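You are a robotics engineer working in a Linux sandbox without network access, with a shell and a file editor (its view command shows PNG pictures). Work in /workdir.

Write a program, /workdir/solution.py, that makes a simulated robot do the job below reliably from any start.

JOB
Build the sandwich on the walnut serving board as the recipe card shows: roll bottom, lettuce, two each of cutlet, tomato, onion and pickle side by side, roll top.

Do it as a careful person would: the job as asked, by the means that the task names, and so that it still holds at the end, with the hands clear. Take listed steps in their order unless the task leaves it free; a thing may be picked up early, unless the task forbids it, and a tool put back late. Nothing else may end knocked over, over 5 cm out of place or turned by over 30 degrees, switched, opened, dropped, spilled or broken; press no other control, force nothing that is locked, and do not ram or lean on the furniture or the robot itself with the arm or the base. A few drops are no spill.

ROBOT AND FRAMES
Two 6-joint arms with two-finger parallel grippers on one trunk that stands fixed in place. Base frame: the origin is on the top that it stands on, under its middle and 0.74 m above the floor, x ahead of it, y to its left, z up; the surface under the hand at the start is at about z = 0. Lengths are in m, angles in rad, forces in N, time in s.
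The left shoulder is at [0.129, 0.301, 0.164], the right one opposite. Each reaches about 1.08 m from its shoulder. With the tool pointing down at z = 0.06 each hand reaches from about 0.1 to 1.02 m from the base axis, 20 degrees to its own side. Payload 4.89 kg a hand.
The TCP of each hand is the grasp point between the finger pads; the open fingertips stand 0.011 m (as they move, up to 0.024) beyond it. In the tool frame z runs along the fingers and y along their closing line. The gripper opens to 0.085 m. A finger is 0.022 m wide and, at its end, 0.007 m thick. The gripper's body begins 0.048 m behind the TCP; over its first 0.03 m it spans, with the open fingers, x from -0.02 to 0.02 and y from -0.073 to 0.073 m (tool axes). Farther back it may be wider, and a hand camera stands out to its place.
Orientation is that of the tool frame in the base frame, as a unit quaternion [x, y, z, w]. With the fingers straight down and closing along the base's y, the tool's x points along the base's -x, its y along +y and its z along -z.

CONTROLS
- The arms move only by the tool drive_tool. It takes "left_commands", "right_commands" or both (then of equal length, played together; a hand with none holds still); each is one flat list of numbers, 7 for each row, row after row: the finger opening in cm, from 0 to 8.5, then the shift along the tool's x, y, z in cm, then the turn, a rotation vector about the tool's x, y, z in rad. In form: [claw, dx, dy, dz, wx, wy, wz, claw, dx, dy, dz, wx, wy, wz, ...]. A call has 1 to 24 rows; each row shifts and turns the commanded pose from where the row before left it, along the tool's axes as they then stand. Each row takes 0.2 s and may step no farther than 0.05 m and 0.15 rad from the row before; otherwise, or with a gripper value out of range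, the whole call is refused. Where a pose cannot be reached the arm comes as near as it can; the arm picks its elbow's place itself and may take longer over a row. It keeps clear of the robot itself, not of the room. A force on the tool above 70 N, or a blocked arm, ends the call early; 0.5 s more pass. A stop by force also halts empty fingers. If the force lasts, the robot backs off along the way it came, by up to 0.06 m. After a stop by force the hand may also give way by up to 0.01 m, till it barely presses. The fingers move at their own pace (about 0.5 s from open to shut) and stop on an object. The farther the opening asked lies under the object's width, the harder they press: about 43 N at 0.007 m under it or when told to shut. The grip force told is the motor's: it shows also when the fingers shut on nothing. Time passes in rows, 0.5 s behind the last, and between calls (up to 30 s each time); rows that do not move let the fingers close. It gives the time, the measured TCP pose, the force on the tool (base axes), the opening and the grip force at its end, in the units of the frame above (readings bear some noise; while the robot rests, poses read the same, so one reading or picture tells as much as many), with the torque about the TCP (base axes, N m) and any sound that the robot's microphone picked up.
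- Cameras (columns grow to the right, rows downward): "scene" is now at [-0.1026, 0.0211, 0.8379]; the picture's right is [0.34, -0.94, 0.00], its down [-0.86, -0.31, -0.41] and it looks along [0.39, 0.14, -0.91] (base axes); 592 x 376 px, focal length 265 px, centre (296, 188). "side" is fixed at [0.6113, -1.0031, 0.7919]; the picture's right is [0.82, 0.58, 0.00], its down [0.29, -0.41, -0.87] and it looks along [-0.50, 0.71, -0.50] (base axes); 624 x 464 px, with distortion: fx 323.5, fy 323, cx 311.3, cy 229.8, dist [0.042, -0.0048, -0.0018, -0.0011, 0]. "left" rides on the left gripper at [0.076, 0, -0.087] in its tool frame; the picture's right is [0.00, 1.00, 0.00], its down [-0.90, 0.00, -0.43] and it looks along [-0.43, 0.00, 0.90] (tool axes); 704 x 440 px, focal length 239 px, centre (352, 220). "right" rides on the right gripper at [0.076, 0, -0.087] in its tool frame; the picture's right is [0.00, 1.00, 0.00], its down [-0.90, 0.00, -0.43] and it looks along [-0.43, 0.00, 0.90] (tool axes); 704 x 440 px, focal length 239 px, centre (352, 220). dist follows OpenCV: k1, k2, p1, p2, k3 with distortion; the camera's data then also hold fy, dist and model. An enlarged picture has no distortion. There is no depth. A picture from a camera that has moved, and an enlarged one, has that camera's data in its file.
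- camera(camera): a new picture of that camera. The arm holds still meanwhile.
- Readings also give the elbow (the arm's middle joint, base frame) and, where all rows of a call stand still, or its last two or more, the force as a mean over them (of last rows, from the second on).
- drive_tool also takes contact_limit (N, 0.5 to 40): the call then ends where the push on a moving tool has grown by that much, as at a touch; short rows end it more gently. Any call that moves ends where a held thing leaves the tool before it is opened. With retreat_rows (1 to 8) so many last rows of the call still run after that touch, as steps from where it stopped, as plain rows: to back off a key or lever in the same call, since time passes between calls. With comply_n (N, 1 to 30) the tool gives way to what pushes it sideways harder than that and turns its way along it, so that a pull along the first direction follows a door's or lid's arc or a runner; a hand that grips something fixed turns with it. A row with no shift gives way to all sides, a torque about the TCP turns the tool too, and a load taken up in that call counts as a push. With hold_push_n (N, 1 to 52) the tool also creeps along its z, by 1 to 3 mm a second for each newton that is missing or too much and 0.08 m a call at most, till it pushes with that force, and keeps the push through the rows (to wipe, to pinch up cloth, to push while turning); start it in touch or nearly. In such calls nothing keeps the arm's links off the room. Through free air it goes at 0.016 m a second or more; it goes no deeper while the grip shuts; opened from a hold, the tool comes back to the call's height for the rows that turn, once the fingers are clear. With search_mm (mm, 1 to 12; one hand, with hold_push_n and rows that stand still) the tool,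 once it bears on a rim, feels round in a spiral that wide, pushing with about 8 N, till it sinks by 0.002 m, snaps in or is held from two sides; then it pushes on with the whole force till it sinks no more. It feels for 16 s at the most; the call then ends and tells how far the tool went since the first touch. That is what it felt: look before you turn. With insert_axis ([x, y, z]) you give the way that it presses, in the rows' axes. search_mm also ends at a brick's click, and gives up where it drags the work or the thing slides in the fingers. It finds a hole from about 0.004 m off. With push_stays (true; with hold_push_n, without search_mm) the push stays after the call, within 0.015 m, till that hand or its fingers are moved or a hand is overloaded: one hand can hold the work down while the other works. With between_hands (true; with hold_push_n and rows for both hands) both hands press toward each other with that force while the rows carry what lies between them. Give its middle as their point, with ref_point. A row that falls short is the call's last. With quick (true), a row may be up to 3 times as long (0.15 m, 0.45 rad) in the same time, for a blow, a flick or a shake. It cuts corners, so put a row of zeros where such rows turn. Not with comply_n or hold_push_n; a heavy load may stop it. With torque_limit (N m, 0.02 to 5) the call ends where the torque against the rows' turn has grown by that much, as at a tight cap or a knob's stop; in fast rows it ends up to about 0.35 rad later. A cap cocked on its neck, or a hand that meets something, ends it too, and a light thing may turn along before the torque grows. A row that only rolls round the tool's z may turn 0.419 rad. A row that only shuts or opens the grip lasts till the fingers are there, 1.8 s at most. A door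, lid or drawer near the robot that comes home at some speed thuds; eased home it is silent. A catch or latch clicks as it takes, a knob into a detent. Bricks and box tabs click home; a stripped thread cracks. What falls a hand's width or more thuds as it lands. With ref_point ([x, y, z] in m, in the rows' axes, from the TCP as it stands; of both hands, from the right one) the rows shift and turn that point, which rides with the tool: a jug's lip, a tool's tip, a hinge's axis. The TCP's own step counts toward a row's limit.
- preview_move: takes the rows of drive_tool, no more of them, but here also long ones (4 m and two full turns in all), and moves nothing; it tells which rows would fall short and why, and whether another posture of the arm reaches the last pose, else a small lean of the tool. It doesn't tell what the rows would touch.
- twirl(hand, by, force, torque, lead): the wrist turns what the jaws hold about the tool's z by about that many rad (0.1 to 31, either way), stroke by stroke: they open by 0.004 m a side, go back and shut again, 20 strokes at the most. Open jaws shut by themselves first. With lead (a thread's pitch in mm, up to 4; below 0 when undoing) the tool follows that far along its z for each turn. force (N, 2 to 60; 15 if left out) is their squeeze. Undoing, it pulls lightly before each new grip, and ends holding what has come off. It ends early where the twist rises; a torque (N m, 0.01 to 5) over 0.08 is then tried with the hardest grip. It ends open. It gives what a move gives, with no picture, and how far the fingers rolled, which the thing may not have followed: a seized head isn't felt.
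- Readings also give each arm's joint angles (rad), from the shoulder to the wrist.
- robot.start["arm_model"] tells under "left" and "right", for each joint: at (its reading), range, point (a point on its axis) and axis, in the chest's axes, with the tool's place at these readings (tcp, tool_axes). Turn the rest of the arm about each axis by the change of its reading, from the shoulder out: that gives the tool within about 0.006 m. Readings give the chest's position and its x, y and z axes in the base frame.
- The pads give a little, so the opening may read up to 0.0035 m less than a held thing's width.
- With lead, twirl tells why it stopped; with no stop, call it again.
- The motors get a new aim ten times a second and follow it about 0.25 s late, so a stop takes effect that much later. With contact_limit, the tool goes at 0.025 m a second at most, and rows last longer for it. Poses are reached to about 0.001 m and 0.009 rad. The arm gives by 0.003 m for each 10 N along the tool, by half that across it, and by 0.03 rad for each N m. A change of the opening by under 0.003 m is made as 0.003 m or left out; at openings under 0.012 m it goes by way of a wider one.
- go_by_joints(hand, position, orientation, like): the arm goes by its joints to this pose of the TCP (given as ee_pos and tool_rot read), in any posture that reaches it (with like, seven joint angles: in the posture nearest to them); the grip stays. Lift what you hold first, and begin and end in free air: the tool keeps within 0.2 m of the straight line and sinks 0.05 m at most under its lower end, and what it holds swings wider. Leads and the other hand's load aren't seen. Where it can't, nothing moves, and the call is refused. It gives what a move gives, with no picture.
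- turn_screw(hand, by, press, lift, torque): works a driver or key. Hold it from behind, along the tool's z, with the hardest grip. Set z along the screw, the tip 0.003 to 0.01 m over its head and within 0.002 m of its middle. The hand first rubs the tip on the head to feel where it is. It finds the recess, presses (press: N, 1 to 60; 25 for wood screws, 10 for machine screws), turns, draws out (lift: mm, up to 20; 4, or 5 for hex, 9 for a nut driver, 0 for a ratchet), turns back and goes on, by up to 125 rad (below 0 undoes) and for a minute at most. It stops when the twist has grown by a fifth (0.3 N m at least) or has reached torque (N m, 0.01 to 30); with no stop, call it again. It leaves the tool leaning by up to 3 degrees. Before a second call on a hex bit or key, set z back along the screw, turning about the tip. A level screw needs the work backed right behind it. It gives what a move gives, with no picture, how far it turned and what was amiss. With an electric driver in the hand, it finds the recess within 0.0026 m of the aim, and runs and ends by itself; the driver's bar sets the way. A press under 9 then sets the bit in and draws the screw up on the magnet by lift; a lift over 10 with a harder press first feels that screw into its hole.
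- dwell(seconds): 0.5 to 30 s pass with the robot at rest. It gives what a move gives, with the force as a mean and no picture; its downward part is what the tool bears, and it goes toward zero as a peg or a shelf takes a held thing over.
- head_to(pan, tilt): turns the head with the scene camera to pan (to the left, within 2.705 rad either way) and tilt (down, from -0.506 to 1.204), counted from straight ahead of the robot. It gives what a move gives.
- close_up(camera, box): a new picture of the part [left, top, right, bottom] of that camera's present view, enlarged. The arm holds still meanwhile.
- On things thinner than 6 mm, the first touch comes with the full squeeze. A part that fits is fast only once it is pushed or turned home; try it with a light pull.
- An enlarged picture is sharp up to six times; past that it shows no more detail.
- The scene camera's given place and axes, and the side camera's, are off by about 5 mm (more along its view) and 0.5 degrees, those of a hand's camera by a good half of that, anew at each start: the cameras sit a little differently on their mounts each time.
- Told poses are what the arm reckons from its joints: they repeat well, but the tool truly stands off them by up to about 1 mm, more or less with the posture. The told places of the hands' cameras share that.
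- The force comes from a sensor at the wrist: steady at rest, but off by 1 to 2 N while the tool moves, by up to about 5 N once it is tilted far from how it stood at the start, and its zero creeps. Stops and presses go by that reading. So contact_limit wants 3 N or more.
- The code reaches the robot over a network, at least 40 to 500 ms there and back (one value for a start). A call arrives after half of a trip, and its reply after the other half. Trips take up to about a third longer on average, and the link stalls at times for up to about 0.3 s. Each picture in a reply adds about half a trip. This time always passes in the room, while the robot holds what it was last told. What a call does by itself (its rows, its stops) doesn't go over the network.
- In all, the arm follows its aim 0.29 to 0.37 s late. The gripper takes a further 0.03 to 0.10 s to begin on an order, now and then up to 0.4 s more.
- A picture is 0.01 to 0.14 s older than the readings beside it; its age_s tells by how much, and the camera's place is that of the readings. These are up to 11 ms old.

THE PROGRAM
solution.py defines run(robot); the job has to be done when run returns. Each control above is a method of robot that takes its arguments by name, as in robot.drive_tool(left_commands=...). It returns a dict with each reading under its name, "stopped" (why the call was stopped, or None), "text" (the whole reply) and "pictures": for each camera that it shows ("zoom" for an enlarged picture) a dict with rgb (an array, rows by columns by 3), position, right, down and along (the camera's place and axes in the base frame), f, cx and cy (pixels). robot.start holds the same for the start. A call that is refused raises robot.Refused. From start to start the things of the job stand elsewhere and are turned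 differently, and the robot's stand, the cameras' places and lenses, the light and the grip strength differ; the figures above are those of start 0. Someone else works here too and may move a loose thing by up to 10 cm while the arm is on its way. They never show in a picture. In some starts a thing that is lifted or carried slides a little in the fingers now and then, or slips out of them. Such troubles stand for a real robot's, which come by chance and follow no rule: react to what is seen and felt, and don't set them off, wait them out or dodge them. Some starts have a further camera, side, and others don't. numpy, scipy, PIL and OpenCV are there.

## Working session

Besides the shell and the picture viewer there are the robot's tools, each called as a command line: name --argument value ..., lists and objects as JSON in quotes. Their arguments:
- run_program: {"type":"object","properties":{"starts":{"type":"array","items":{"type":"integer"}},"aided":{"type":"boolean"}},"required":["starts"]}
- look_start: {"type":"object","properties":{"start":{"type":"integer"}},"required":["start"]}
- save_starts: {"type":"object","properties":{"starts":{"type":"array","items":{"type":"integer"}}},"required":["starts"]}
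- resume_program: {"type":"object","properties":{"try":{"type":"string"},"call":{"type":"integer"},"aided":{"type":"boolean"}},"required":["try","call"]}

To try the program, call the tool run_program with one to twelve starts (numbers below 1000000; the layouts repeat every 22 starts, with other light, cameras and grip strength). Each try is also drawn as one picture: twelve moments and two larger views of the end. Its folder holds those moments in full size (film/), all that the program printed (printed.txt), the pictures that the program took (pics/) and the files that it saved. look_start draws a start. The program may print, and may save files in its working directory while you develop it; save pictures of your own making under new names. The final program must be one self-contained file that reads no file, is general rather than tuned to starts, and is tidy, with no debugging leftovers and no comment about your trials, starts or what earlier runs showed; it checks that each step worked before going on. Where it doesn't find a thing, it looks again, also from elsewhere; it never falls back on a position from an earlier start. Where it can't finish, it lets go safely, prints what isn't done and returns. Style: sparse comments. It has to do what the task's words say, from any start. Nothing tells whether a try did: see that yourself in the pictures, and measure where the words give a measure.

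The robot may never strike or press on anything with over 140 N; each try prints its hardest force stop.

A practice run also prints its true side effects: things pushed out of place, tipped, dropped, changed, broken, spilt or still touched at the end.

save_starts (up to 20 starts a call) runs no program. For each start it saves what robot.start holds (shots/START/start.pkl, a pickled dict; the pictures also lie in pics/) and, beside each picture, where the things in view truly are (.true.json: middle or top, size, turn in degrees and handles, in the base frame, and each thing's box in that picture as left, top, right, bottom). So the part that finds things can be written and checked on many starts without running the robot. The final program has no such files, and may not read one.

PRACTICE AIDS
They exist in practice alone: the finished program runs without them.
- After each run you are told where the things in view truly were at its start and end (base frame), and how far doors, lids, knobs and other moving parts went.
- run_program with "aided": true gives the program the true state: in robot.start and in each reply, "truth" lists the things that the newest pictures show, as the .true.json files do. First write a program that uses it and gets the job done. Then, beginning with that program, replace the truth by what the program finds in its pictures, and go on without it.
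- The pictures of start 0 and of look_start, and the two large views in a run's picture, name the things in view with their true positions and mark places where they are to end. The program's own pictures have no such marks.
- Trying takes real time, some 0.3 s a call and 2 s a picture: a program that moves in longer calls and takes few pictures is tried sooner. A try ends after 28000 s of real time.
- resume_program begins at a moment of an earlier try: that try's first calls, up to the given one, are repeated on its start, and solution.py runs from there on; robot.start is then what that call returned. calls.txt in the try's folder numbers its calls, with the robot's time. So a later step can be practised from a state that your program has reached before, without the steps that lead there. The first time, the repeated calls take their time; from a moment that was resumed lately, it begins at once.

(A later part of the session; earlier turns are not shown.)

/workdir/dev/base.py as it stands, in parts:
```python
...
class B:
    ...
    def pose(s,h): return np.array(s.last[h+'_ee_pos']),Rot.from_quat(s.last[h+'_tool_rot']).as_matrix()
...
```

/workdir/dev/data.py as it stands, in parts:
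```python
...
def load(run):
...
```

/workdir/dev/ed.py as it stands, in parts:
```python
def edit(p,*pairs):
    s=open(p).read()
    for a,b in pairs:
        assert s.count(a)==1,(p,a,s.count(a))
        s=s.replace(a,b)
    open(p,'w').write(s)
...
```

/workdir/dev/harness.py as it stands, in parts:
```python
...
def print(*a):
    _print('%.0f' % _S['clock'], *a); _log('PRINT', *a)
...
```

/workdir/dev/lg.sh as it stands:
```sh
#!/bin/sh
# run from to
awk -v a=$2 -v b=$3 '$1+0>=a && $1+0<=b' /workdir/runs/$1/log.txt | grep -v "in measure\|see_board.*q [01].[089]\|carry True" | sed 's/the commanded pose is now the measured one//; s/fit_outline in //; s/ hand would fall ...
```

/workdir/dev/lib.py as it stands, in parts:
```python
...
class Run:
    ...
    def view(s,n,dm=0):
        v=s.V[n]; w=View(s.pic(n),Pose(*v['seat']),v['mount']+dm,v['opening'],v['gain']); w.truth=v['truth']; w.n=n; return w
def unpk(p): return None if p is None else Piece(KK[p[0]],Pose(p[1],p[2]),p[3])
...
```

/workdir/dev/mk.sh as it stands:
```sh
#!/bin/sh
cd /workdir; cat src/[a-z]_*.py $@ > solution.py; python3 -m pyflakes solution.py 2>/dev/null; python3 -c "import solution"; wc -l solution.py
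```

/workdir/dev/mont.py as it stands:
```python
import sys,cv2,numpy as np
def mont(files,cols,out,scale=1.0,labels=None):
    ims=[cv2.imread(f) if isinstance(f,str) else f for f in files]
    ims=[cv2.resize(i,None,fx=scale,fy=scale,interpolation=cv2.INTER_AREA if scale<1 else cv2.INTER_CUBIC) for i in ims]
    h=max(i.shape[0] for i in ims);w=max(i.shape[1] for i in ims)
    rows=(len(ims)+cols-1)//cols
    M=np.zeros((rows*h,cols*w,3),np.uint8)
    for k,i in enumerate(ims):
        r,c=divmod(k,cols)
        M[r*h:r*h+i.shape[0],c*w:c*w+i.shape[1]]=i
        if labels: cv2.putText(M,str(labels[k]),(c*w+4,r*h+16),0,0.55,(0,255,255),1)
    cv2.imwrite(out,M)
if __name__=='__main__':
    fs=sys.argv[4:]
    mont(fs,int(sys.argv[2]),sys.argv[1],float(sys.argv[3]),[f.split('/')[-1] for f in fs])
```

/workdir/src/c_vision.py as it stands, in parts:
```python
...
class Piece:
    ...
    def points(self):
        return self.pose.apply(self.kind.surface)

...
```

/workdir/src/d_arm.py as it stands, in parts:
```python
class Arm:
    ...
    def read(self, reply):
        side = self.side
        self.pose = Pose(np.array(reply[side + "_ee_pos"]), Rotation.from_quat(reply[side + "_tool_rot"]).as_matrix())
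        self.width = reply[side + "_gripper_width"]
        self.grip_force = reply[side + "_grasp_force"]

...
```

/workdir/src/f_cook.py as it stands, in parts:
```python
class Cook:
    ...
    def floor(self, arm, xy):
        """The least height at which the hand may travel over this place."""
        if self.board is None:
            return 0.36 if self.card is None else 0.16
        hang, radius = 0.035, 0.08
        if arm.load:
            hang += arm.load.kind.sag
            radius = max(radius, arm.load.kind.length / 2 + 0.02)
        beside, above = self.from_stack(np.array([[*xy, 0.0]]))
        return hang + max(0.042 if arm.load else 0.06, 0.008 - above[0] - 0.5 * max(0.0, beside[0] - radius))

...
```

```bash
cd /workdir; cat src/c_view.py src/c_vision.py; cat dev/harness.py
```

```text
TABLE_COLOUR = np.array([99.0, 114.0, 103.0], np.float32)


def sample(image, pixels, outside=np.nan):
    flat = pixels.reshape(-1, 2)
    return ndimage.map_coordinates(image, flat.T[::-1], float, order=1, cval=outside).reshape(pixels.shape[:-1])


def tints(rgb):
    """Warmth, greenness and brightness of colours."""
    r, g, b = np.moveaxis(np.log(np.asarray(rgb, np.float32) + 12), -1, 0)
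    return np.stack([r - b, g - (r + b) / 2, (r + g + b) / 3], axis=-1)


def table_gain(rgb):
    """The factors that bring the table's green to its standard colour, or None where it doesn't show."""
    pixels = cv2.blur(rgb, (3, 3))[::3, ::3].reshape(-1, 3)
    tint = tints(pixels)[:, :2]
    middle = tints(TABLE_COLOUR)[:2]
    for spread in ((0.2, 0.05), (0.15, 0.04), (0.12, 0.03)):
        near = np.linalg.norm((tint - middle) / spread, axis=1) < 1
        if near.sum() < 500:
            return None
        middle = np.median(tint[near], axis=0)
    return (TABLE_COLOUR / np.median(pixels[near], axis=0)).astype(np.float32)


def told_place(picture):
    axes = np.column_stack([picture["right"], picture["down"], picture["along"]])
    return Pose(np.array(picture["position"]), Rotation.from_matrix(axes).as_matrix())


class View:
    """A hand camera's picture. seat: the camera's told place on the tool; mount: how far it sits off that."""

    def __init__(self, picture, seat, mount, opening, gain):
        self.tool = told_place(picture) @ seat.inverse()
        self.camera = told_place(picture) @ Pose(mount, np.eye(3))
        self.opening = opening
        self.f = picture["f"]
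        self.centre = np.array([picture["cx"], picture["cy"]]) - 0.5
        self.rgb = cv2.GaussianBlur(picture["rgb"].astype(np.float32), (0, 0), 0.7) * gain
        self.grey = self.rgb.mean(axis=2)
        self.hidden = self.covered(self.tool.apply(part) for part in hand_parts(opening))

    @cached_property
    def colours(self):
        """How well each pixel matches each colour of the palette."""
        tint = np.moveaxis(tints(self.rgb) / TINT_SPREAD, -1, 0).copy()
        likeness = {name: sum((1 + ((tint - swatch[:, None, None]) ** 2).sum(axis=0) / 8) ** -6
                              for swatch in tints(swatches) / TINT_SPREAD) for name, swatches in PALETTE.items()}
        total = sum(likeness.values())
        return {name: value / total for name, value in likeness.items()}

    def pixels(self, local):
        return self.f * local[..., :2] / np.maximum(local[..., 2:], 1e-3) + self.centre

    def project(self, points):
        return self.pixels(self.camera.inverse().apply(points))

    def scale(self, point):
        """Pixels for each metre at this point."""
        return self.f / max(self.camera.inverse().apply(point)[2], 0.02)

    def covered(self, bodies):
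        """The pixels that convex bodies cover, each given by its points."""
        mask = np.zeros(self.grey.shape, np.uint8)
        for body in bodies:
            local = self.camera.inverse().apply(body)
            if local[:, 2].max() > 0.01:
                cv2.fillConvexPoly(mask, cv2.convexHull(np.clip(self.pixels(local), -2e4, 2e4).astype(np.int32)), 1)
        return ndimage.binary_dilation(mask, iterations=2)

    def share(self, looks, gain=1.0, without=()):
        image = sum(min(1.0, gain * weight) * self.colours[name] for name, weight in looks.items())
        return np.where(self.hidden | self.covered(without), np.nan, image)


def mount_error(view):
    """How far the camera sits off the view's place for it, from the edges of the dark finger pads."""
    tip = fingertip(view.opening)
    points, outward = [], []
    for y in (-view.opening / 2, view.opening / 2):
        for z in np.linspace(tip - 0.030, tip - 0.006, 12):
            points += [[-FINGER_HALF_WIDTH, y, z], [FINGER_HALF_WIDTH, y + np.sign(y) * PAD_THICKNESS, z]]
            outward += [[-1, 0, 0], [1, 0, 0]]
        for x in np.linspace(-0.006, 0.006, 10):
            points.append([x, y, tip])
            outward.append([0, 0, 1])
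    tool = view.camera.inverse() @ view.tool
    local = tool.apply(points)

    def drift(direction):
        return view.pixels(local + 1e-3 * np.array(direction) @ tool.R.T) - view.pixels(local)

    normal = drift(np.cross(outward, [0, 1, 0]))[:, ::-1] * [1, -1]
    normal *= (np.sign((drift(outward) * normal).sum(axis=1)) / np.linalg.norm(normal, axis=1))[:, None]
    grey = view.grey
    pad = np.percentile(grey[-60:], 25)
    best = np.zeros(3)
    for step, reach, gap in ((0.0015, 11, 2.5), (0.0005, 4, 1.2), (0.00015, 4, 0.8)):
        shifts = best + step * (np.indices([2 * reach + 1] * 3).reshape(3, -1).T - reach)
        edge = view.pixels(local - shifts[:, None])
        outer, inner = sample(grey, edge + gap * normal, pad), sample(grey, edge - gap * normal, pad)
        if gap > 2:
            score = np.clip((outer - inner) / (inner + 5), -0.3, 0.6) - 0.2 * np.clip(inner / pad - 1.5, 0, 2)
        else:
            edge = view.pixels(local - best)
            contrast = sample(grey, edge + 3 * normal, pad) - sample(grey, edge - 3 * normal, pad)
            score = (outer - inner) / np.maximum(contrast, 15)
        best = shifts[score.mean(axis=1).argmax()]
    return best


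@dataclass(frozen=True, eq=False)
class Piece:
    kind: Kind
    pose: Pose
    score: float = 0.0

    def covers(self, point, margin=0.0):
        local = self.pose.inverse().apply(point)[..., :2] / (np.array([self.kind.length, self.kind.width]) / 2 + margin)
        return np.linalg.norm(local, self.kind.squareness, axis=-1) < 1

    def depth(self, points):
        """How far the points lie within its outline and under its top."""
        half = np.array([self.kind.length, self.kind.width]) / 2
        local = self.pose.inverse().apply(points)
        inward = half[1] * (1 - np.linalg.norm(local[:, :2] / half, self.kind.squareness, axis=1))
        return np.minimum(inward, self.kind.height / 2 - local[:, 2])

    @property
    def points(self):
        return self.pose.apply(self.kind.surface)

    @property
    def leans(self):
        return self.pose.tilt > 0.2

    def miss(self, other):
        """How far its middle or its ends lie from the other's."""
        swing = 0.0 if self.kind.is_round else wrap(self.pose.yaw - other.pose.yaw, np.pi) * self.kind.length / 2
        x, y, _ = other.pose.inverse().apply(self.pose.p)
        return np.hypot(x, abs(y) + 0.7 * abs(swing))


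class Card:
    """The recipe card: a wedge whose foot is the y axis of its pose and that leans back along x."""
    HALF_WIDTH, HEIGHT, DEPTH, LEAN = 0.21, 0.265, 0.193, 0.53

    def __init__(self, pose):
        self.pose = pose
        self.points = pose.apply([[x, y, z] for y in (-self.HALF_WIDTH - 0.015, self.HALF_WIDTH + 0.015) for x, z in (
            (0, 0), (self.DEPTH, 0), (self.DEPTH, self.HEIGHT + 0.01), (self.LEAN * self.HEIGHT, self.HEIGHT + 0.01))])

    def gap(self, points):
        x, y, z = self.pose.inverse().apply(points).T
        face = (self.LEAN * z - x) / np.hypot(1, self.LEAN)
        return np.max([face, np.abs(y) - self.HALF_WIDTH - 0.01, z - self.HEIGHT - 0.01], axis=0).min()


class Plan:
    """A grid on a level plane, to see pictures as from straight above."""

    def __init__(self, low, high, cell):
        self.cell = cell
        self.xy = np.stack(np.meshgrid(*(np.arange(a, b, cell) for a, b in zip(low, high)), indexing="ij"), axis=-1)

    @classmethod
    def round_about(cls, point, radius):
        return cls(point[:2] - radius, point[:2] + radius, radius / 55)

    def at(self, z):
        return np.dstack([self.xy, np.full(self.xy.shape[:2], z)])

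    def stencil(self, radius):
        steps = np.arange(-np.ceil(radius / self.cell), np.ceil(radius / self.cell) + 1) * self.cell
        return np.stack(np.meshgrid(steps, steps, [0.0], indexing="ij"), axis=-1)[:, :, 0]


def stencil_mean(drawing, stencil, least_seen):
    """The drawing's mean under the stencil at each place; what is unseen beyond a share counts as 0."""
    weights = (stencil / stencil.sum()).astype(np.float32)
    total, seen = (cv2.filter2D(image.astype(np.float32), -1, weights, borderType=cv2.BORDER_CONSTANT)
                   for image in (np.nan_to_num(drawing), np.isfinite(drawing)))
    return total / np.maximum(seen, least_seen)


TABLE = Plan((-0.12, -0.82), (0.76, 0.88), 0.004)
SUPPORTS = {"table": 0.0, "white": 0.006, "walnut": BOARD.height}
LEAF_ON_DISH = 0.019


def find_card(views):
    """The card's foot is a straight edge of its width with the table before and beside it."""
    def fused(looks):
        drawings = np.array([sample(view.share(looks), view.project(TABLE.at(0.0))) for view in views])
        seen = np.isfinite(drawings).sum(axis=0)
        return np.where(seen > 0, np.nansum(drawings, axis=0) / np.maximum(seen, 1), np.nan)

    paper, green = fused({"white": 1, "other": 0.8}), fused({"table": 1})
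    stencil = TABLE.stencil(Card.HALF_WIDTH + 0.04)
    best, card = 1.5, None
    for yaw in np.radians(np.arange(-40, 40.1, 1.0)):
        x, y, _ = np.moveaxis(stencil @ yawed(yaw), -1, 0)
        along, behind, before = np.abs(y) < Card.HALF_WIDTH, (x > 0) & (x < 0.016), (x < 0) & (x > -0.016)
        beside = behind & ~along & (np.abs(y) < Card.HALF_WIDTH + 0.03)
        score = (stencil_mean(paper, along & behind, 0.8) + stencil_mean(green, along & before, 0.8)
                 + 0.3 * stencil_mean(green, beside, 0.5))
        at = np.unravel_index(score.argmax(), score.shape)
        if score[at] > best:
            best, card = score[at], Card(level(*TABLE.xy[at], 0.0, yaw))
    return card


def spot(view, kind, z, plan, without=(), steep=False):
    """Rough places at this height where the picture shows this kind's colour and shape, the best first."""
    places = plan.at(z)
    drawing = sample(view.share(kind.looks, without=without), view.project(places))
    stencil = plan.stencil(np.hypot(kind.length, kind.width) / 2 + 0.02)
    shapes = [Piece(form, level(0, 0, 0, yaw)) for form in [kind] + [kind.on_edge] * steep
              for yaw in np.linspace(0, np.pi, 1 if form.is_round else 24, endpoint=False)]
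    scores = []
    for shape in shapes:
        ring = shape.covers(stencil, 0.016) & ~shape.covers(stencil, 0.005)
        inside = stencil_mean(drawing, shape.covers(stencil, -0.002), 0.4 if kind is BOARD else 0.85)
        scores.append(inside - stencil_mean(drawing, ring, 0.3))
    score, best = np.max(scores, axis=0), np.argmax(scores, axis=0)
    found = []
    while score.max() > 0.4 and len(found) < 4:
        at = np.unravel_index(score.argmax(), score.shape)
        found.append(Piece(kind, shapes[best[at]].pose.shifted(places[at]), score[at]))
        score[found[-1].covers(places, 0.4 * kind.width)] = 0
    return found


def spot_near(view, guess, without=(), steep=False):
    """The place nearest to the guess where the picture shows such a piece, or None."""
    plan = Plan.round_about(guess.pose.p, guess.kind.length / 2 + 0.06)
    return min(spot(view, guess.kind, guess.pose.p[2], plan, without, steep), default=None,
               key=lambda piece: apart(piece.pose.p, guess.pose.p))


def is_its_colour(piece, view):
    """Whether the piece looks more like its kind than like any other food of a similar size."""
    def likeness(kind):
        shares = view.share(kind.looks)[view.covered([piece.points])]
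        return np.nansum(shares) / max(np.isfinite(shares).sum(), 1)

    rivals = [kind for kind in FOODS if kind is not piece.kind and 0.75 < kind.length / piece.kind.length < 1.35]
    return likeness(piece.kind) > max([0.3] + [likeness(kind) for kind in rivals])


def outline_edges(view, image, piece, reach):
    """Points of the piece's outline, their pixels and normals, and how many pixels out its edge is seen."""
    surface = piece.kind.surface
    pixels = view.project(piece.points)
    ring = ConvexHull(pixels).vertices
    ring = np.append(ring, ring[0])
    sides = np.diff(pixels[ring], axis=0)
    marks = np.concatenate([[0], np.cumsum(np.linalg.norm(np.diff(surface[ring], axis=0), axis=1))])
    at = (np.arange(96) + 0.5) / 96 * marks[-1]
    points = np.column_stack([np.interp(at, marks, column) for column in surface[ring].T])
    normals = sides[np.searchsorted(marks, at) - 1][:, ::-1] * [1, -1]
    normals /= np.linalg.norm(normals, axis=1, keepdims=True)
    middle = view.project(piece.pose.apply(points))
    reach = max(3.0, reach * view.scale(piece.pose.p))
    steps = np.arange(-reach - 3, reach + 3.01, 0.25)
    profile = sample(image, middle[:, None] + steps[:, None] * normals[:, None])
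    kernel = -np.arange(-12, 13) * np.exp(-np.arange(-12, 13) ** 2 / 60)
    drop = np.nan_to_num(ndimage.correlate1d(profile, kernel / kernel[:12].sum(), axis=1)[:, 12:-12])
    visible = np.isfinite(profile[:, np.abs(steps) <= 3]).all(axis=1)
    steps = steps[12:-12]
    best = (drop * (1 - 0.4 * (steps / reach) ** 2)).argmax(axis=1)
    offsets = np.where(drop[np.arange(len(best)), best] > 0.25, steps[best], np.nan)
    return points[visible], middle[visible], normals[visible], offsets[visible]


def nudge(pose, by):
    return pose @ Pose(np.array(by[:3], float), turn(by[3:6]))


def fit_outline(piece, views, freedom, without=(), reaches=(0.012, 0.006, 0.003, 0.002)):
    """Fits the piece's outline to the pictures. freedom: how far it may shift and turn in its own axes."""
    images = [view.share(piece.kind.looks, 2.0, without) for view in views]
    start, freedom, change = piece.pose, np.append(freedom, 0.001), np.zeros(7)

    def misses(change):
        pose = nudge(start, change * freedom)
        return change[6] * freedom[6] + np.concatenate([
            (((view.project(pose.apply(points)) - middle) * normals).sum(axis=1) - offsets) / view.scale(start.p)
            for view, (points, middle, normals, offsets) in zip(views, edges)])

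    def cost(change):
        miss = np.nan_to_num(misses(change)) / (reach / 4)
        return np.append(np.sign(miss) * np.sqrt(np.log1p(miss ** 2)), 0.7 * change)

    for reach in reaches:
        edges = [outline_edges(view, image, piece, reach) for view, image in zip(views, images)]
        change = least_squares(cost, change, max_nfev=15).x
        piece = replace(piece, pose=nudge(start, change * freedom))
    miss = np.abs(misses(change))
    return replace(piece, score=(miss < 0.002).sum() / max(len(miss), 20 * len(views)))


def fit_face(piece, views):
    """Height and tilt of the piece's top face, from where its pattern lies in two pictures."""
    kind = piece.kind
    half = np.array([kind.length, kind.width]) / 2
    face = Plan(-half, half, kind.width / 70).at(kind.height / 2)
    inside = Piece(kind, level(0, 0, 0)).covers(face, -0.0025 - kind.profile[-1][1])
    across = np.cross(views[1].camera.p - views[0].camera.p, UP)
    across /= np.linalg.norm(across)
    top = Pose(UP * kind.height / 2, np.eye(3))
    flat = level(*(piece.pose @ top).p, piece.pose.yaw)

    def moved(change):
        return nudge(flat, [0, 0, change[0] * 0.001, change[1] * 0.03, change[2] * 0.03, 0]) @ top.inverse()

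    def pattern(view, points):
        grey = np.log(sample(view.grey, view.project(points), 0.0) + 5) * inside
        fine, coarse = (cv2.GaussianBlur(grey, (0, 0), size)[inside] / cv2.GaussianBlur(inside * 1.0, (0, 0), size)[inside]
                        for size in (blur, 3 * blur))
        detail = np.tanh((fine - coarse) / max(np.std(fine - coarse), 1e-6))
        return detail / max(np.linalg.norm(detail), 1e-6)

    def difference(change):
        points, slip = moved(change).apply(face), across * change[3] * 0.0002
        return np.append(pattern(views[0], points + slip) - pattern(views[1], points - slip), 0.01 * change)

    def mismatch(change):
        return np.sum(difference(change) ** 2)

    slopes = range(-12, 13, 6)
    lean = lean_of(flat.R.T @ piece.pose.R[:, 2])[:2] / 0.03
    leans = [*product(slopes, slopes), *(share * lean for share in (0.7, 0.85, 1.0))]
    changes = [np.array([z, a, b, 0.0]) for z, (a, b) in product((-3, 0, 3), leans)]
    for blur, count in ((2.0, 5), (0.8, 3)):
        changes += [least_squares(difference, change, max_nfev=12).x for change in sorted(changes, key=mismatch)[:count]]
    best = min(changes, key=mismatch)
    return replace(piece, pose=moved(best)) if mismatch(best) < 0.55 else piece


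def triangulate(views, points):
    """The point nearest to the lines from each camera through its point."""
    rays = [(point - view.camera.p) / np.linalg.norm(point - view.camera.p) for view, point in zip(views, points)]
    across = [np.eye(3) - np.outer(ray, ray) for ray in rays]
    return np.linalg.solve(sum(across), sum(matrix @ view.camera.p for matrix, view in zip(across, views)))


def settled(piece, views):
    """The piece without the small tilts and heights that only come from measuring."""
    kind, pose = piece.kind, piece.pose
    flat = pose.tilt < 0.1 or kind is LETTUCE
    for colour, z in SUPPORTS.items():
        ring = level(*pose.p[:2], z, pose.yaw).apply(np.pad(kind.outline(-0.008), ((0, 0), (0, 1))))
        shares = np.concatenate([sample(view.share({colour: 1}, without=[piece.points]), view.project(ring)) for view in views])
        share = (shares > 0.5).sum() / max(np.isfinite(shares).sum(), 1)
        over = pose.p[2] - kind.height / 2 - z
        if z == 0 and (kind is BOARD or over < 0.002) or abs(over) < 0.0025 * (flat and share > 0.15) + 0.005 * (share > 0.93):
            return replace(piece, pose=level(*pose.p[:2], z + kind.height / 2, pose.yaw))
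    if kind is LETTUCE and abs(pose.p[2] - LEAF_ON_DISH) < 0.008:
        pose = pose.at_height(LEAF_ON_DISH)
    return replace(piece, pose=level(*pose.p, pose.yaw)) if flat else piece


def fit_leaning(piece, views, without):
    """The best fit of the outline from many steep attitudes."""
    freedom = [0.02, 0.02, 0.02, 0.4, 0.4, 0.0 if piece.kind.is_round else 0.3]
    fits = []
    for tilt, way in product((0.7, 1.25), np.arange(8) * np.pi / 4):
        start = replace(piece, pose=piece.pose @ leaning(tilt * np.cos(way), tilt * np.sin(way)))
        fits.append(fit_outline(start, views, freedom, without))
    best = fit_outline(max(fits, key=lambda fit: fit.score), views, freedom, without)
    return best if best.pose.R[2, 2] > 0 else replace(best, pose=best.pose @ leaning(np.pi, 0))


def measure(found, views, without=(), steep=False):
    """The exact pose of a piece that was spotted in two pictures, or None if they don't agree."""
    kind, spin = found[0].kind, 0.0 if found[0].kind.is_round else 0.3
    rough = Piece(kind, Pose(triangulate(views, [piece.pose.p for piece in found]), found[0].pose.R))
    piece = fit_outline(rough, views, [0.02, 0.02, 0.02, 0.3, 0.3, spin], without)
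    if steep and piece.score < 0.85:
        piece = max(piece, fit_leaning(rough, views, without), key=lambda fit: fit.score - 0.05 * fit.pose.tilt)
    if piece.score < 0.5 or not -0.005 < piece.pose.p[2] < 0.12 or not any(is_its_colour(piece, view) for view in views):
        return None
    if piece.pose.tilt > 0.9:
        return piece
    piece = settled(piece if kind in (BOARD, LETTUCE) else fit_face(piece, views), views)
    return fit_outline(piece, views, [0.003, 0.003, 0, 0, 0, 0.1 * spin], without, reaches=(0.003, 0.002))




# ---------------- development harness ----------------
import pickle, time, traceback
_real_run = run
_S = dict(truth={}, clock=0, n=0, views=[], events=[])
_f = open('log.txt', 'w')
def _log(*a):
    _f.write('%6.1f ' % _S['clock'] + ' '.join(str(x) for x in a) + '\n'); _f.flush()
_print = print
def print(*a):
    _print('%.0f' % _S['clock'], *a); _log('PRINT', *a)
_TN = {'cutlet': 'fried cutlet', 'onion slice': 'red onion slice', 'serving board': 'walnut serving board'}
def _truth(piece):
    ts = [t for t in _S['truth'] if t['name'] == _TN.get(piece.kind.name, piece.kind.name)]
    return min(ts, key=lambda t: np.linalg.norm(np.array(t['centre']) - piece.pose.p)) if ts else None
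def _d(piece):
    if piece is None: return 'None'
    s = '%s %s yaw %.0f tilt %.1f q %.2f' % (piece.kind.name, (piece.pose.p * 1000).round(), np.degrees(piece.pose.yaw), np.degrees(piece.pose.tilt), piece.score)
    t = _truth(piece)
    if t:
        s += ' | err %s' % ((piece.pose.p - t['centre']) * 1000).round(1)
        if 'yaw' in t:
            if not piece.kind.is_round: s += ' dyaw %.1f' % np.degrees(wrap(piece.pose.yaw - np.radians(t['yaw'] + 90 * (piece.kind is CUTLET)), np.pi))
            s += ' true tilt %s' % t.get('tilt')
    return s
class _Robot:
    def __init__(s, r): s.r = r; s.start = r.start; s.Refused = r.Refused; s.calls = 0
    def __getattr__(s, name):
        def call(**k):
            s.calls += 1
            try: rep = getattr(s.r, name)(**k)
            except s.Refused as e:
                _log('REFUSED', name, e); raise
            _S['clock'] = rep.get('clock', _S['clock']); _S['rep'] = rep
            if name in ('camera', 'close_up'):
                _S['n'] += 1; _S['truth'] = rep.get('truth') or []
                for p in rep['pictures'].values(): p['_n'] = _S['n']
                for t in _S['truth']:
                    if t['name'] in ('roll bottom', 'lettuce leaf', 'walnut serving board'):
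                        old = _S.get(t['name'])
                        if old is None or apart(old, t['centre']) > 0.002:
                            _S[t['name']] = t['centre']
                            if old is not None and apart(old, t['centre']) < 0.06: _log('MOVED', t['name'], (1000 * (np.array(t['centre']) - old)).round())
            if name == 'preview_move' and 'fall short' in rep['text']: _log('  preview:', rep['text'][:230].replace('\n', ' '))
            if 'hold_push_n' in k: _log('  push:', rep['text'][:200].replace('\n', ' | '))
            if rep.get('stopped'): _log('  STOP call', s.calls, 'F', rep['left_ft_force' if 'left_commands' in k else 'right_ft_force'], rep['stopped'])
            if name == 'drive_tool' and ('sound' in rep['text'] or 'thud' in rep['text']): _log('  SOUND', [l for l in rep['text'].split('\n') if 'sound' in l or 'thud' in l])
            return rep
        return call
_vi = View.__init__
def _view_init(s, picture, seat, mount, opening, gain):
    _vi(s, picture, seat, mount, opening, gain); s.n = picture.get('_n')
    _S['views'].append(dict(n=s.n, seat=(seat.p, seat.R), mount=mount, opening=opening, gain=gain, truth=_S['truth']))
View.__init__ = _view_init
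def _pk(p): return None if p is None else (p.kind.name, p.pose.p, p.pose.R, p.score)
def _wrapf(name):
    f = globals()[name]
    def g(piece, views, *a, **k):
        r = f(piece, views, *a, **k)
        who = traceback.extract_stack()[-2].name
        if who == 'fit_leaning': return r
        _log('  ', name, 'in', who, [v.n for v in views], _d(r))
        _S['events'].append(dict(f=name, who=who, piece=_pk(piece[0] if isinstance(piece, list) else piece), views=[v.n for v in views], a=a, k=k, r=_pk(r)))
        return r
    globals()[name] = g
for _n in ('fit_outline', 'measure'): _wrapf(_n)
def _wrapm(cls, name, after=None):
    f = getattr(cls, name)
    def g(s, *a, **k):
        if not after: _log(name, 'call', _R.calls, *[getattr(x, 'name', getattr(x, 'side', '')) for x in a])
        r = f(s, *a, **k)
        if after: _log('  ', name, after(s, a, r))
        return r
    setattr(cls, name, g)
for _n in ('find', 'pick', 'free', 'gather', 'place', 'check_layer', 'let_go', 'stand_back'): _wrapm(Cook, _n)
_wrapm(Cook, 'approach', lambda s, a, r: '%s open %.3f cost %.2f tool tilt %.0f twist %.2f at %s' % (r[0].side, r[1].opening, r[1].cost, np.degrees(r[1].pose.tilt), r[0].attitude(r[1].pose)[2], r[1].pose.p.round(4)))
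_wrapm(Cook, 'carry', lambda s, a, r: '%s force %.2f width %.4f' % (r, a[0].grip_force, a[0].width))
_wrapm(Cook, 'check_layer', lambda s, a, r: 'empty %s misses %s' % (r[0], [float(round(min(p.miss(s.slot(a[0], o)) for o in a[1]) * 1000, 1)) for p in s.filled]))
_wrapm(Arm, 'feel_down', lambda s, a, r: 'touch %s off %s' % (r and round(r * 1000, 1), ((s.pose.p - a[0].p) * 1000).round(1)))
_wrapm(Arm, 'set_opening', lambda s, a, r: '%.4f -> %.4f force %.2f fz %.1f' % (s.opening, s.width, s.grip_force, _S['rep'][s.side + '_ft_force'][2]))
_wrapm(Arm, 'holds_with', lambda s, a, r: '%s %s last %.1f' % (a[0], r, s.grip_force))
_wrapm(Cook, 'look_past_glare', lambda s, a, r: r and 'view %d tilt %.2f' % (r.n, r.tool.tilt))
_sn = spot_near
def spot_near(view, guess, without=(), steep=False):
    r = _sn(view, guess, without, steep)
    if r is None or r.score < 0.7: _log('   spot_near', view.n, guess.kind.name, (guess.pose.p * 1000).round(), r and round(float(r.score), 2))
    return r
def run(robot):
    global _R
    _R = _Robot(robot); t0 = time.time()
    if 'left' not in _R.start['pictures'] or 'right' not in _R.start['pictures']:
        _R.start = dict(_R.start, pictures={s: _R.camera(camera=s)['pictures'][s] for s in ('left', 'right')})
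    try: _real_run(_R)
    except Exception:
        _print(traceback.format_exc()); _log(traceback.format_exc())
    _log('real', round(time.time() - t0), 'cpu', round(time.process_time()), 'calls', _R.calls)
    pickle.dump(dict(views=_S['views'], events=_S['events']), open('log.pkl', 'wb'))
```

```bash
cd /workdir; dev/lg.sh 047_start19 165 300 220; sed -n 160,215p runs/047_start19/calls.txt | cut -c1-200; python3 dev/lib.py 047_start19 24 25 26 31 32 33 34 35
```

```text
 166.0    set_opening 0.0710 -> 0.0712 force 0.00 fz -0.2
 167.8    set_opening 0.0522 -> 0.0532 force 1.50 fz 0.5
 170.5    holds_with 1.0 True last 1.8
 172.3 place call 93 
 175.1 DROP cutlet row 7 of 8 at [0.254 0.247 0.081] call 95
 175.1 PRINT Trying again: TEST drop of the cutlet.
 175.1 let_go call 95
 176.2    set_opening 0.0622 -> 0.0612 force 0.10 fz -0.9
 178.3 check_layer call 97 cutlet 
 183.8    check_layer [25, 26] cutlet [279. 147.  38.] yaw 105 tilt 4.4 q 0.19 | err [  41.6 -180.1   15.7] dyaw 10.6 true tilt 25
 183.8    check_layer [25, 26] cutlet [256. 243.  35.] yaw 107 tilt 5.3 q 0.31 | err [ 18.8 -84.4  13.5] dyaw 12.9 true tilt 25
 183.8    check_layer empty [-0.0445, 0.0445] misses []
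 183.8 find call 102 cutlet
 191.6    measure in inspect [28, 30] cutlet [238. 327.  22.] yaw 90 tilt 24.0 q 1.00 | err [ 0.6  0.1 -0.3] dyaw -3.9 true tilt 25
 191.6 pick call 109   
 199.1   preview: right: row 6, 7, 8, 9, 10, 11, 12 (row 6: the arm would meet the other arm; short by 0.186 m and 0.401 rad; no clear posture reaches the last pose from here)
      (+36 previews)
 228.5    approach right open 0.064 cost 0.92 tool tilt 16 twist 0.38 at [0.236  0.3315 0.0375]
 228.5    pick [31] cutlet [238. 328.  21.] yaw 90 tilt 24.0 q 1.00 | err [ 0.6  0.9 -0.7] dyaw -3.9 true tilt 25
 235.6    feel_down touch None off [-0.3  0.2  0.1]
 237.4   STOP call 157 F [1.1, 0.6, -0.2] stopped in row 1 (right hand): the held thing left the tool; 
 237.4    set_opening 0.0525 -> 0.0532 force 0.70 fz -0.2
 238.8    holds_with 1.0 False last 0.6
 240.2    set_opening 0.0640 -> 0.0643 force 0.10 fz 0.3
 241.6    set_opening 0.0522 -> 0.0532 force 0.80 fz 0.5
 245.6    holds_with 1.0 False last 1.0
 247.0    set_opening 0.0640 -> 0.0640 force 0.00 fz 0.0
 248.4    set_opening 0.0520 -> 0.0532 force 1.90 fz 0.5
 248.4    holds_with 1.0 True last 1.9
 250.2 place call 166 
 263.5 MOVED roll bottom [  2.  -5. -26.]
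 263.5    holds_with 0.25 True last 1.0
 263.5    check_load [32] cutlet [254. 240.  65.] yaw 105 tilt 10.6 q 1.00 | err [-0.2  1.1 -0.3] dyaw -0.1 true tilt 12
 270.6    holds_with 0.25 False last 0.1
 270.6 PRINT Trying again: the cutlet slipped from the fingers.
 270.6 let_go call 178
 272.0    set_opening 0.0620 -> 0.0620 force 0.00 fz -0.1
 274.0 check_layer call 180 cutlet 
 289.9    check_layer [34, 35] cutlet [277. 154.  46.] yaw 105 tilt 0.0 q 0.00 | err [ 20.3 -84.7   1.5] dyaw 0.5 true tilt 0
 289.9    check_layer [34, 35] cutlet [257. 240.  43.] yaw 103 tilt 7.3 q 1.00 | err [ 0.3  0.9 -0.9] dyaw -1.5 true tilt 0
 289.9    check_layer empty [-0.0445] misses [3.3]
 289.9 find call 188 cutlet
 297.1    spot_near 37 cutlet [238. 327.  22.] None
 297.1    spot_near 39 cutlet [238. 327.  22.] None
160 241.6 s drive_tool
161 243.0 s dwell
162 244.3 s dwell
163 245.6 s dwell
164 247.0 s drive_tool
165 248.4 s drive_tool
166 250.2 s drive_tool
167 250.5 s preview_move
168 254.1 s drive_tool
169 254.5 s preview_move
170 259.0 s drive_tool
171 259.4 s preview_move
172 263.5 s drive_tool
173 263.8 s camera
174 265.9 s drive_tool
175 266.2 s camera
176 267.9 s dwell
177 269.3 s dwell
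178 270.6 s dwell
179 272.0 s drive_tool
180 274.0 s drive_tool
181 274.4 s preview_move
182 278.5 s drive_tool
183 282.5 s drive_tool
184 282.9 s preview_move
185 287.4 s drive_tool
186 287.7 s camera
187 289.9 s drive_tool
188 290.2 s camera
189 291.7 s preview_move
190 293.9 s drive_tool
191 294.3 s camera
192 294.9 s close_up
193 297.1 s drive_tool
194 297.5 s camera
195 298.1 s close_up
196 299.2 s preview_move
197 302.6 s drive_tool
198 302.9 s camera
199 303.5 s close_up
200 305.6 s drive_tool
201 306.0 s camera
202 306.5 s close_up
203 307.7 s preview_move
204 313.1 s drive_tool
205 313.4 s camera
206 314.0 s close_up
207 316.1 s drive_tool
208 316.5 s camera
209 317.1 s close_up
210 319.9 s preview_move
211 323.4 s drive_tool
212 323.8 s camera
213 325.6 s drive_tool
214 330.1 s drive_tool
215 332.0 s drive_tool
```

View /workdir/dev/m1.png

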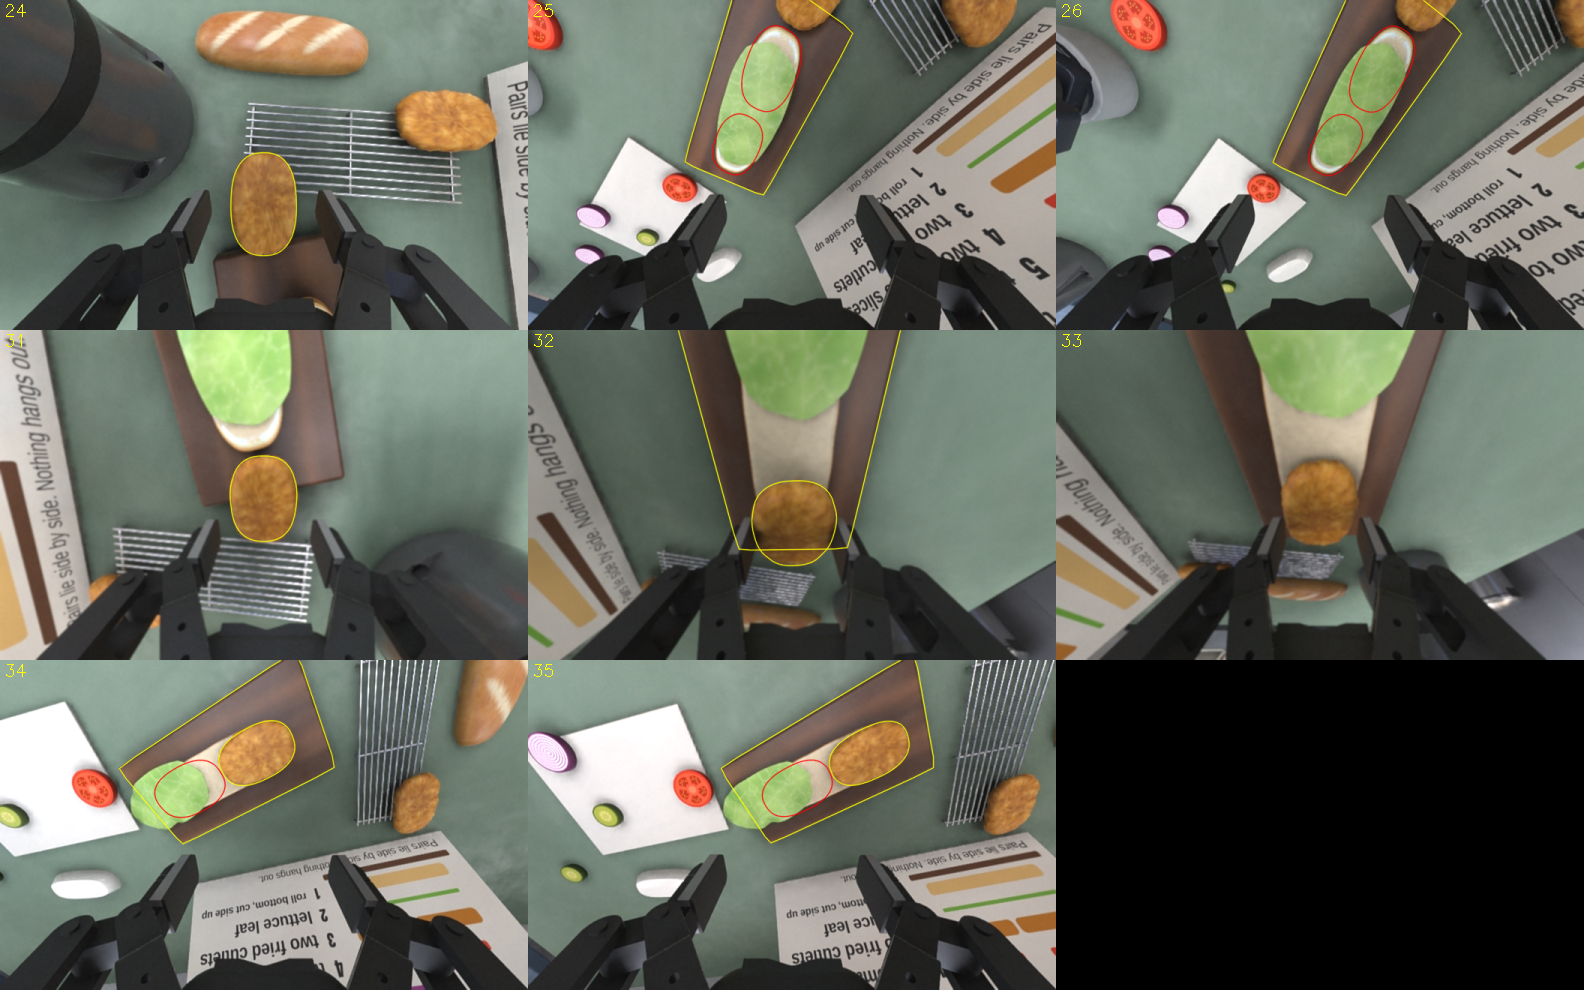

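```bash
cd /workdir; cat > dev/t13.py <<'EOF'
import sys; sys.path.insert(0,'/workdir/dev')
from lib import *
R=Run('/workdir/runs/047_start19')
v=R.view(31)
e=[e for e in R.events if 31 in e['views']][0]
p=unpk(e['r'])
print('piece',p.pose.p,'lowest',p.points[:,2].min(), 'highest', p.points[:,2].max())
print('tcp z at grasp 0.0375 -> hang', 0.0375-p.points[:,2].min(), ' travel floor', 0.035+0.008+0.016+0.020+0.0015)
for t in v.truth:
    if t['name'] in('lettuce leaf','roll bottom'): print(t)
EOF
python3 dev/t13.py
```

```text
piece [0.23758718 0.32794437 0.02133446] lowest -0.0011543375760530057 highest 0.043823260406061555
tcp z at grasp 0.0375 -> hang 0.03865433757605301  travel floor 0.0805
{'name': 'roll bottom', 'centre': [0.266, 0.196, 0.026], 'size': [0.18, 0.058, 0.02], 'yaw': -75.0, 'tilt': 0, 'foot_top_z': [0.016, 0.036]}
{'name': 'lettuce leaf', 'centre': [0.266, 0.195, 0.037], 'corners': [[0.275, 0.122, 0.038], [0.306, 0.139, 0.037], [0.267, 0.264, 0.038], [0.222, 0.243, 0.037]], 'top_z': 0.04, 'own_corners': [[0.222, 0.243, 0.037], [0.257, 0.133, 0.037], [0.309, 0.149, 0.038], [0.276, 0.26, 0.037]], 'lies_open': 1.0}
```

```bash
cd /workdir; cat dev/ed.py; python3 - <<'EOF'
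exec(open('dev/ed.py').read())
edit('src/f_cook.py',("""            hang += arm.load.kind.sag
""","""            hang = max(hang, 0.014 - (arm.load.points @ arm.pose.R[2]).min()) + arm.load.kind.sag
"""))
EOF
dev/mk.sh; awk 'length>120 {print FILENAME":"FNR": "length": "$0}' src/*.py; cat src/b_palette.py
```

```text
def edit(p,*pairs):
    s=open(p).read()
    for a,b in pairs:
        assert s.count(a)==1,(p,a,s.count(a))
        s=s.replace(a,b)
    open(p,'w').write(s)
def between(p,a,b,new):
    s=open(p).read(); i=s.index(a); j=s.index(b,i) if b else len(s); open(p,'w').write(s[:i]+new+s[j:])
1447 solution.py
src/c_vision.py:208: 123:         fine, coarse = (cv2.GaussianBlur(grey, (0, 0), size)[inside] / cv2.GaussianBlur(inside * 1.0, (0, 0), size)[inside]
src/c_vision.py:225: 121:         changes += [least_squares(difference, change, max_nfev=12).x for change in sorted(changes, key=mismatch)[:count]]
src/c_vision.py:243: 128:         shares = np.concatenate([sample(view.share({colour: 1}, without=[piece.points]), view.project(ring)) for view in views])
src/c_vision.py:246: 127:         if z == 0 and (kind is BOARD or over < 0.002) or abs(over) < 0.0025 * (flat and share > 0.15) + 0.005 * (share > 0.93):
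src/c_vision.py:271: 121:     if piece.score < 0.5 or not -0.005 < piece.pose.p[2] < 0.12 or not any(is_its_colour(piece, view) for view in views):
src/d_arm.py:38: 121:         reply = self.robot.close_up(camera=self.side, box=[float(edge) for edge in (*(middle - half), *(middle + half))])
src/d_arm.py:63: 127:         x, y = np.linspace(*(xy * max(1.0, keep_out / np.linalg.norm(xy)) for xy in map(self.wrist_place, (start, end))), 60).T
src/e_grasp.py:62: 123:     """Frames on the piece's floor whose x points where it might be slid, with the clutter behind and how ill they suit."""
src/e_grasp.py:68: 126:         ahead = sum(clutter(frame, half_x + np.array(xs), (-half_y, half_y), views) for xs in ((0.004, 0.025), (0.025, 0.05)))
src/f_cook.py:31: 129:         corners = [box((-0.095, 0.095), (-0.04, 0.04), (BOARD.height, min(top, 0.04))), box((-0.09, 0.09), (-0.03, 0.03), [top])]
src/f_cook.py:41: 123:         return self.filled + [self.slot(kind, offset) for kind, offsets in RECIPE[:len(self.layers)] for offset in offsets]
src/f_cook.py:115: 123:         goal = hand_down(0.40, 0.286 * arm.sign, 0.64) if ahead else hand_down(0.16, 0.76 * arm.sign, 0.36, 1.2 * arm.sign)
src/f_cook.py:144: 130:         for x, y, z, yaw in ((0.27, 0.33, 0.45, 0.0), (0.20, 0.13, 0.30, -1.0), (0.37, 0.42, 0.28, 0.0), (0.28, 0.66, 0.32, 0.8)):
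src/f_cook.py:252: 121:         """A loose piece of this kind, measured from close by, and the pictures of it. Strays on the board come first."""
src/f_cook.py:281: 139:             room = [yawed(side) @ toward * 0.006 / np.linalg.norm(toward) + UP * z for side, z in ((1, 0), (-1, 0), (-1, 0.07), (1, 0.07))]
src/f_cook.py:363: 127:         arm, poke = self.approach(piece, self.safe_pokes(piece, (shoves if by_edge else drags)(piece, views)), UP * 0.04, slot)
src/f_cook.py:389: 122:             freedom = [0.003, 0.003, 0.001, 0.03, 0.03, 0.0] if kind.is_round else [0.005, 0.001, 0.001, 0.02, 0.05, 0.02]
src/f_cook.py:407: 121:         goals.sort(key=lambda goal: arm.strain(goal[1]) + 0.1 * abs(arm.attitude(goal[1])[0] - arm.attitude(arm.pose)[0])
src/f_cook.py:480: 125:             piece = fit_outline(self.slot(kind, offset), views, [0.01, 0.01, 0.005, 0.1, 0.1, 0.0 if kind.is_round else 0.1])
TINT_SPREAD = np.array([0.075, 0.04, 0.15], np.float32)
PALETTE = {
    "table": [(74, 87, 78), (94, 109, 97), (105, 124, 114), (121, 138, 124)],
    "white": [(139, 137, 134), (168, 167, 165), (207, 208, 205)],
    "other": [(28, 30, 30), (64, 67, 69), (93, 96, 100), (85, 110, 134), (132, 138, 145)],
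    "walnut": [(52, 41, 34), (97, 73, 61), (105, 86, 79)],
    "crumb": [(152, 138, 115), (188, 173, 149), (208, 201, 179)],
    "crust": [(97, 74, 47), (126, 90, 55), (151, 106, 71), (157, 116, 85)],
    "cutlet": [(105, 73, 38), (142, 97, 46), (163, 119, 69), (174, 122, 64)],
    "lettuce": [(108, 129, 80), (122, 153, 85), (158, 188, 122)],
    "tomato": [(128, 41, 26), (191, 75, 52), (177, 80, 65), (207, 126, 117), (237, 185, 178)],
    "onion": [(55, 42, 51), (73, 38, 64), (126, 90, 119), (179, 160, 179), (231, 216, 235)],
    "pickle": [(54, 64, 41), (129, 138, 63), (154, 158, 88), (187, 187, 135), (185, 192, 160)],
}
```

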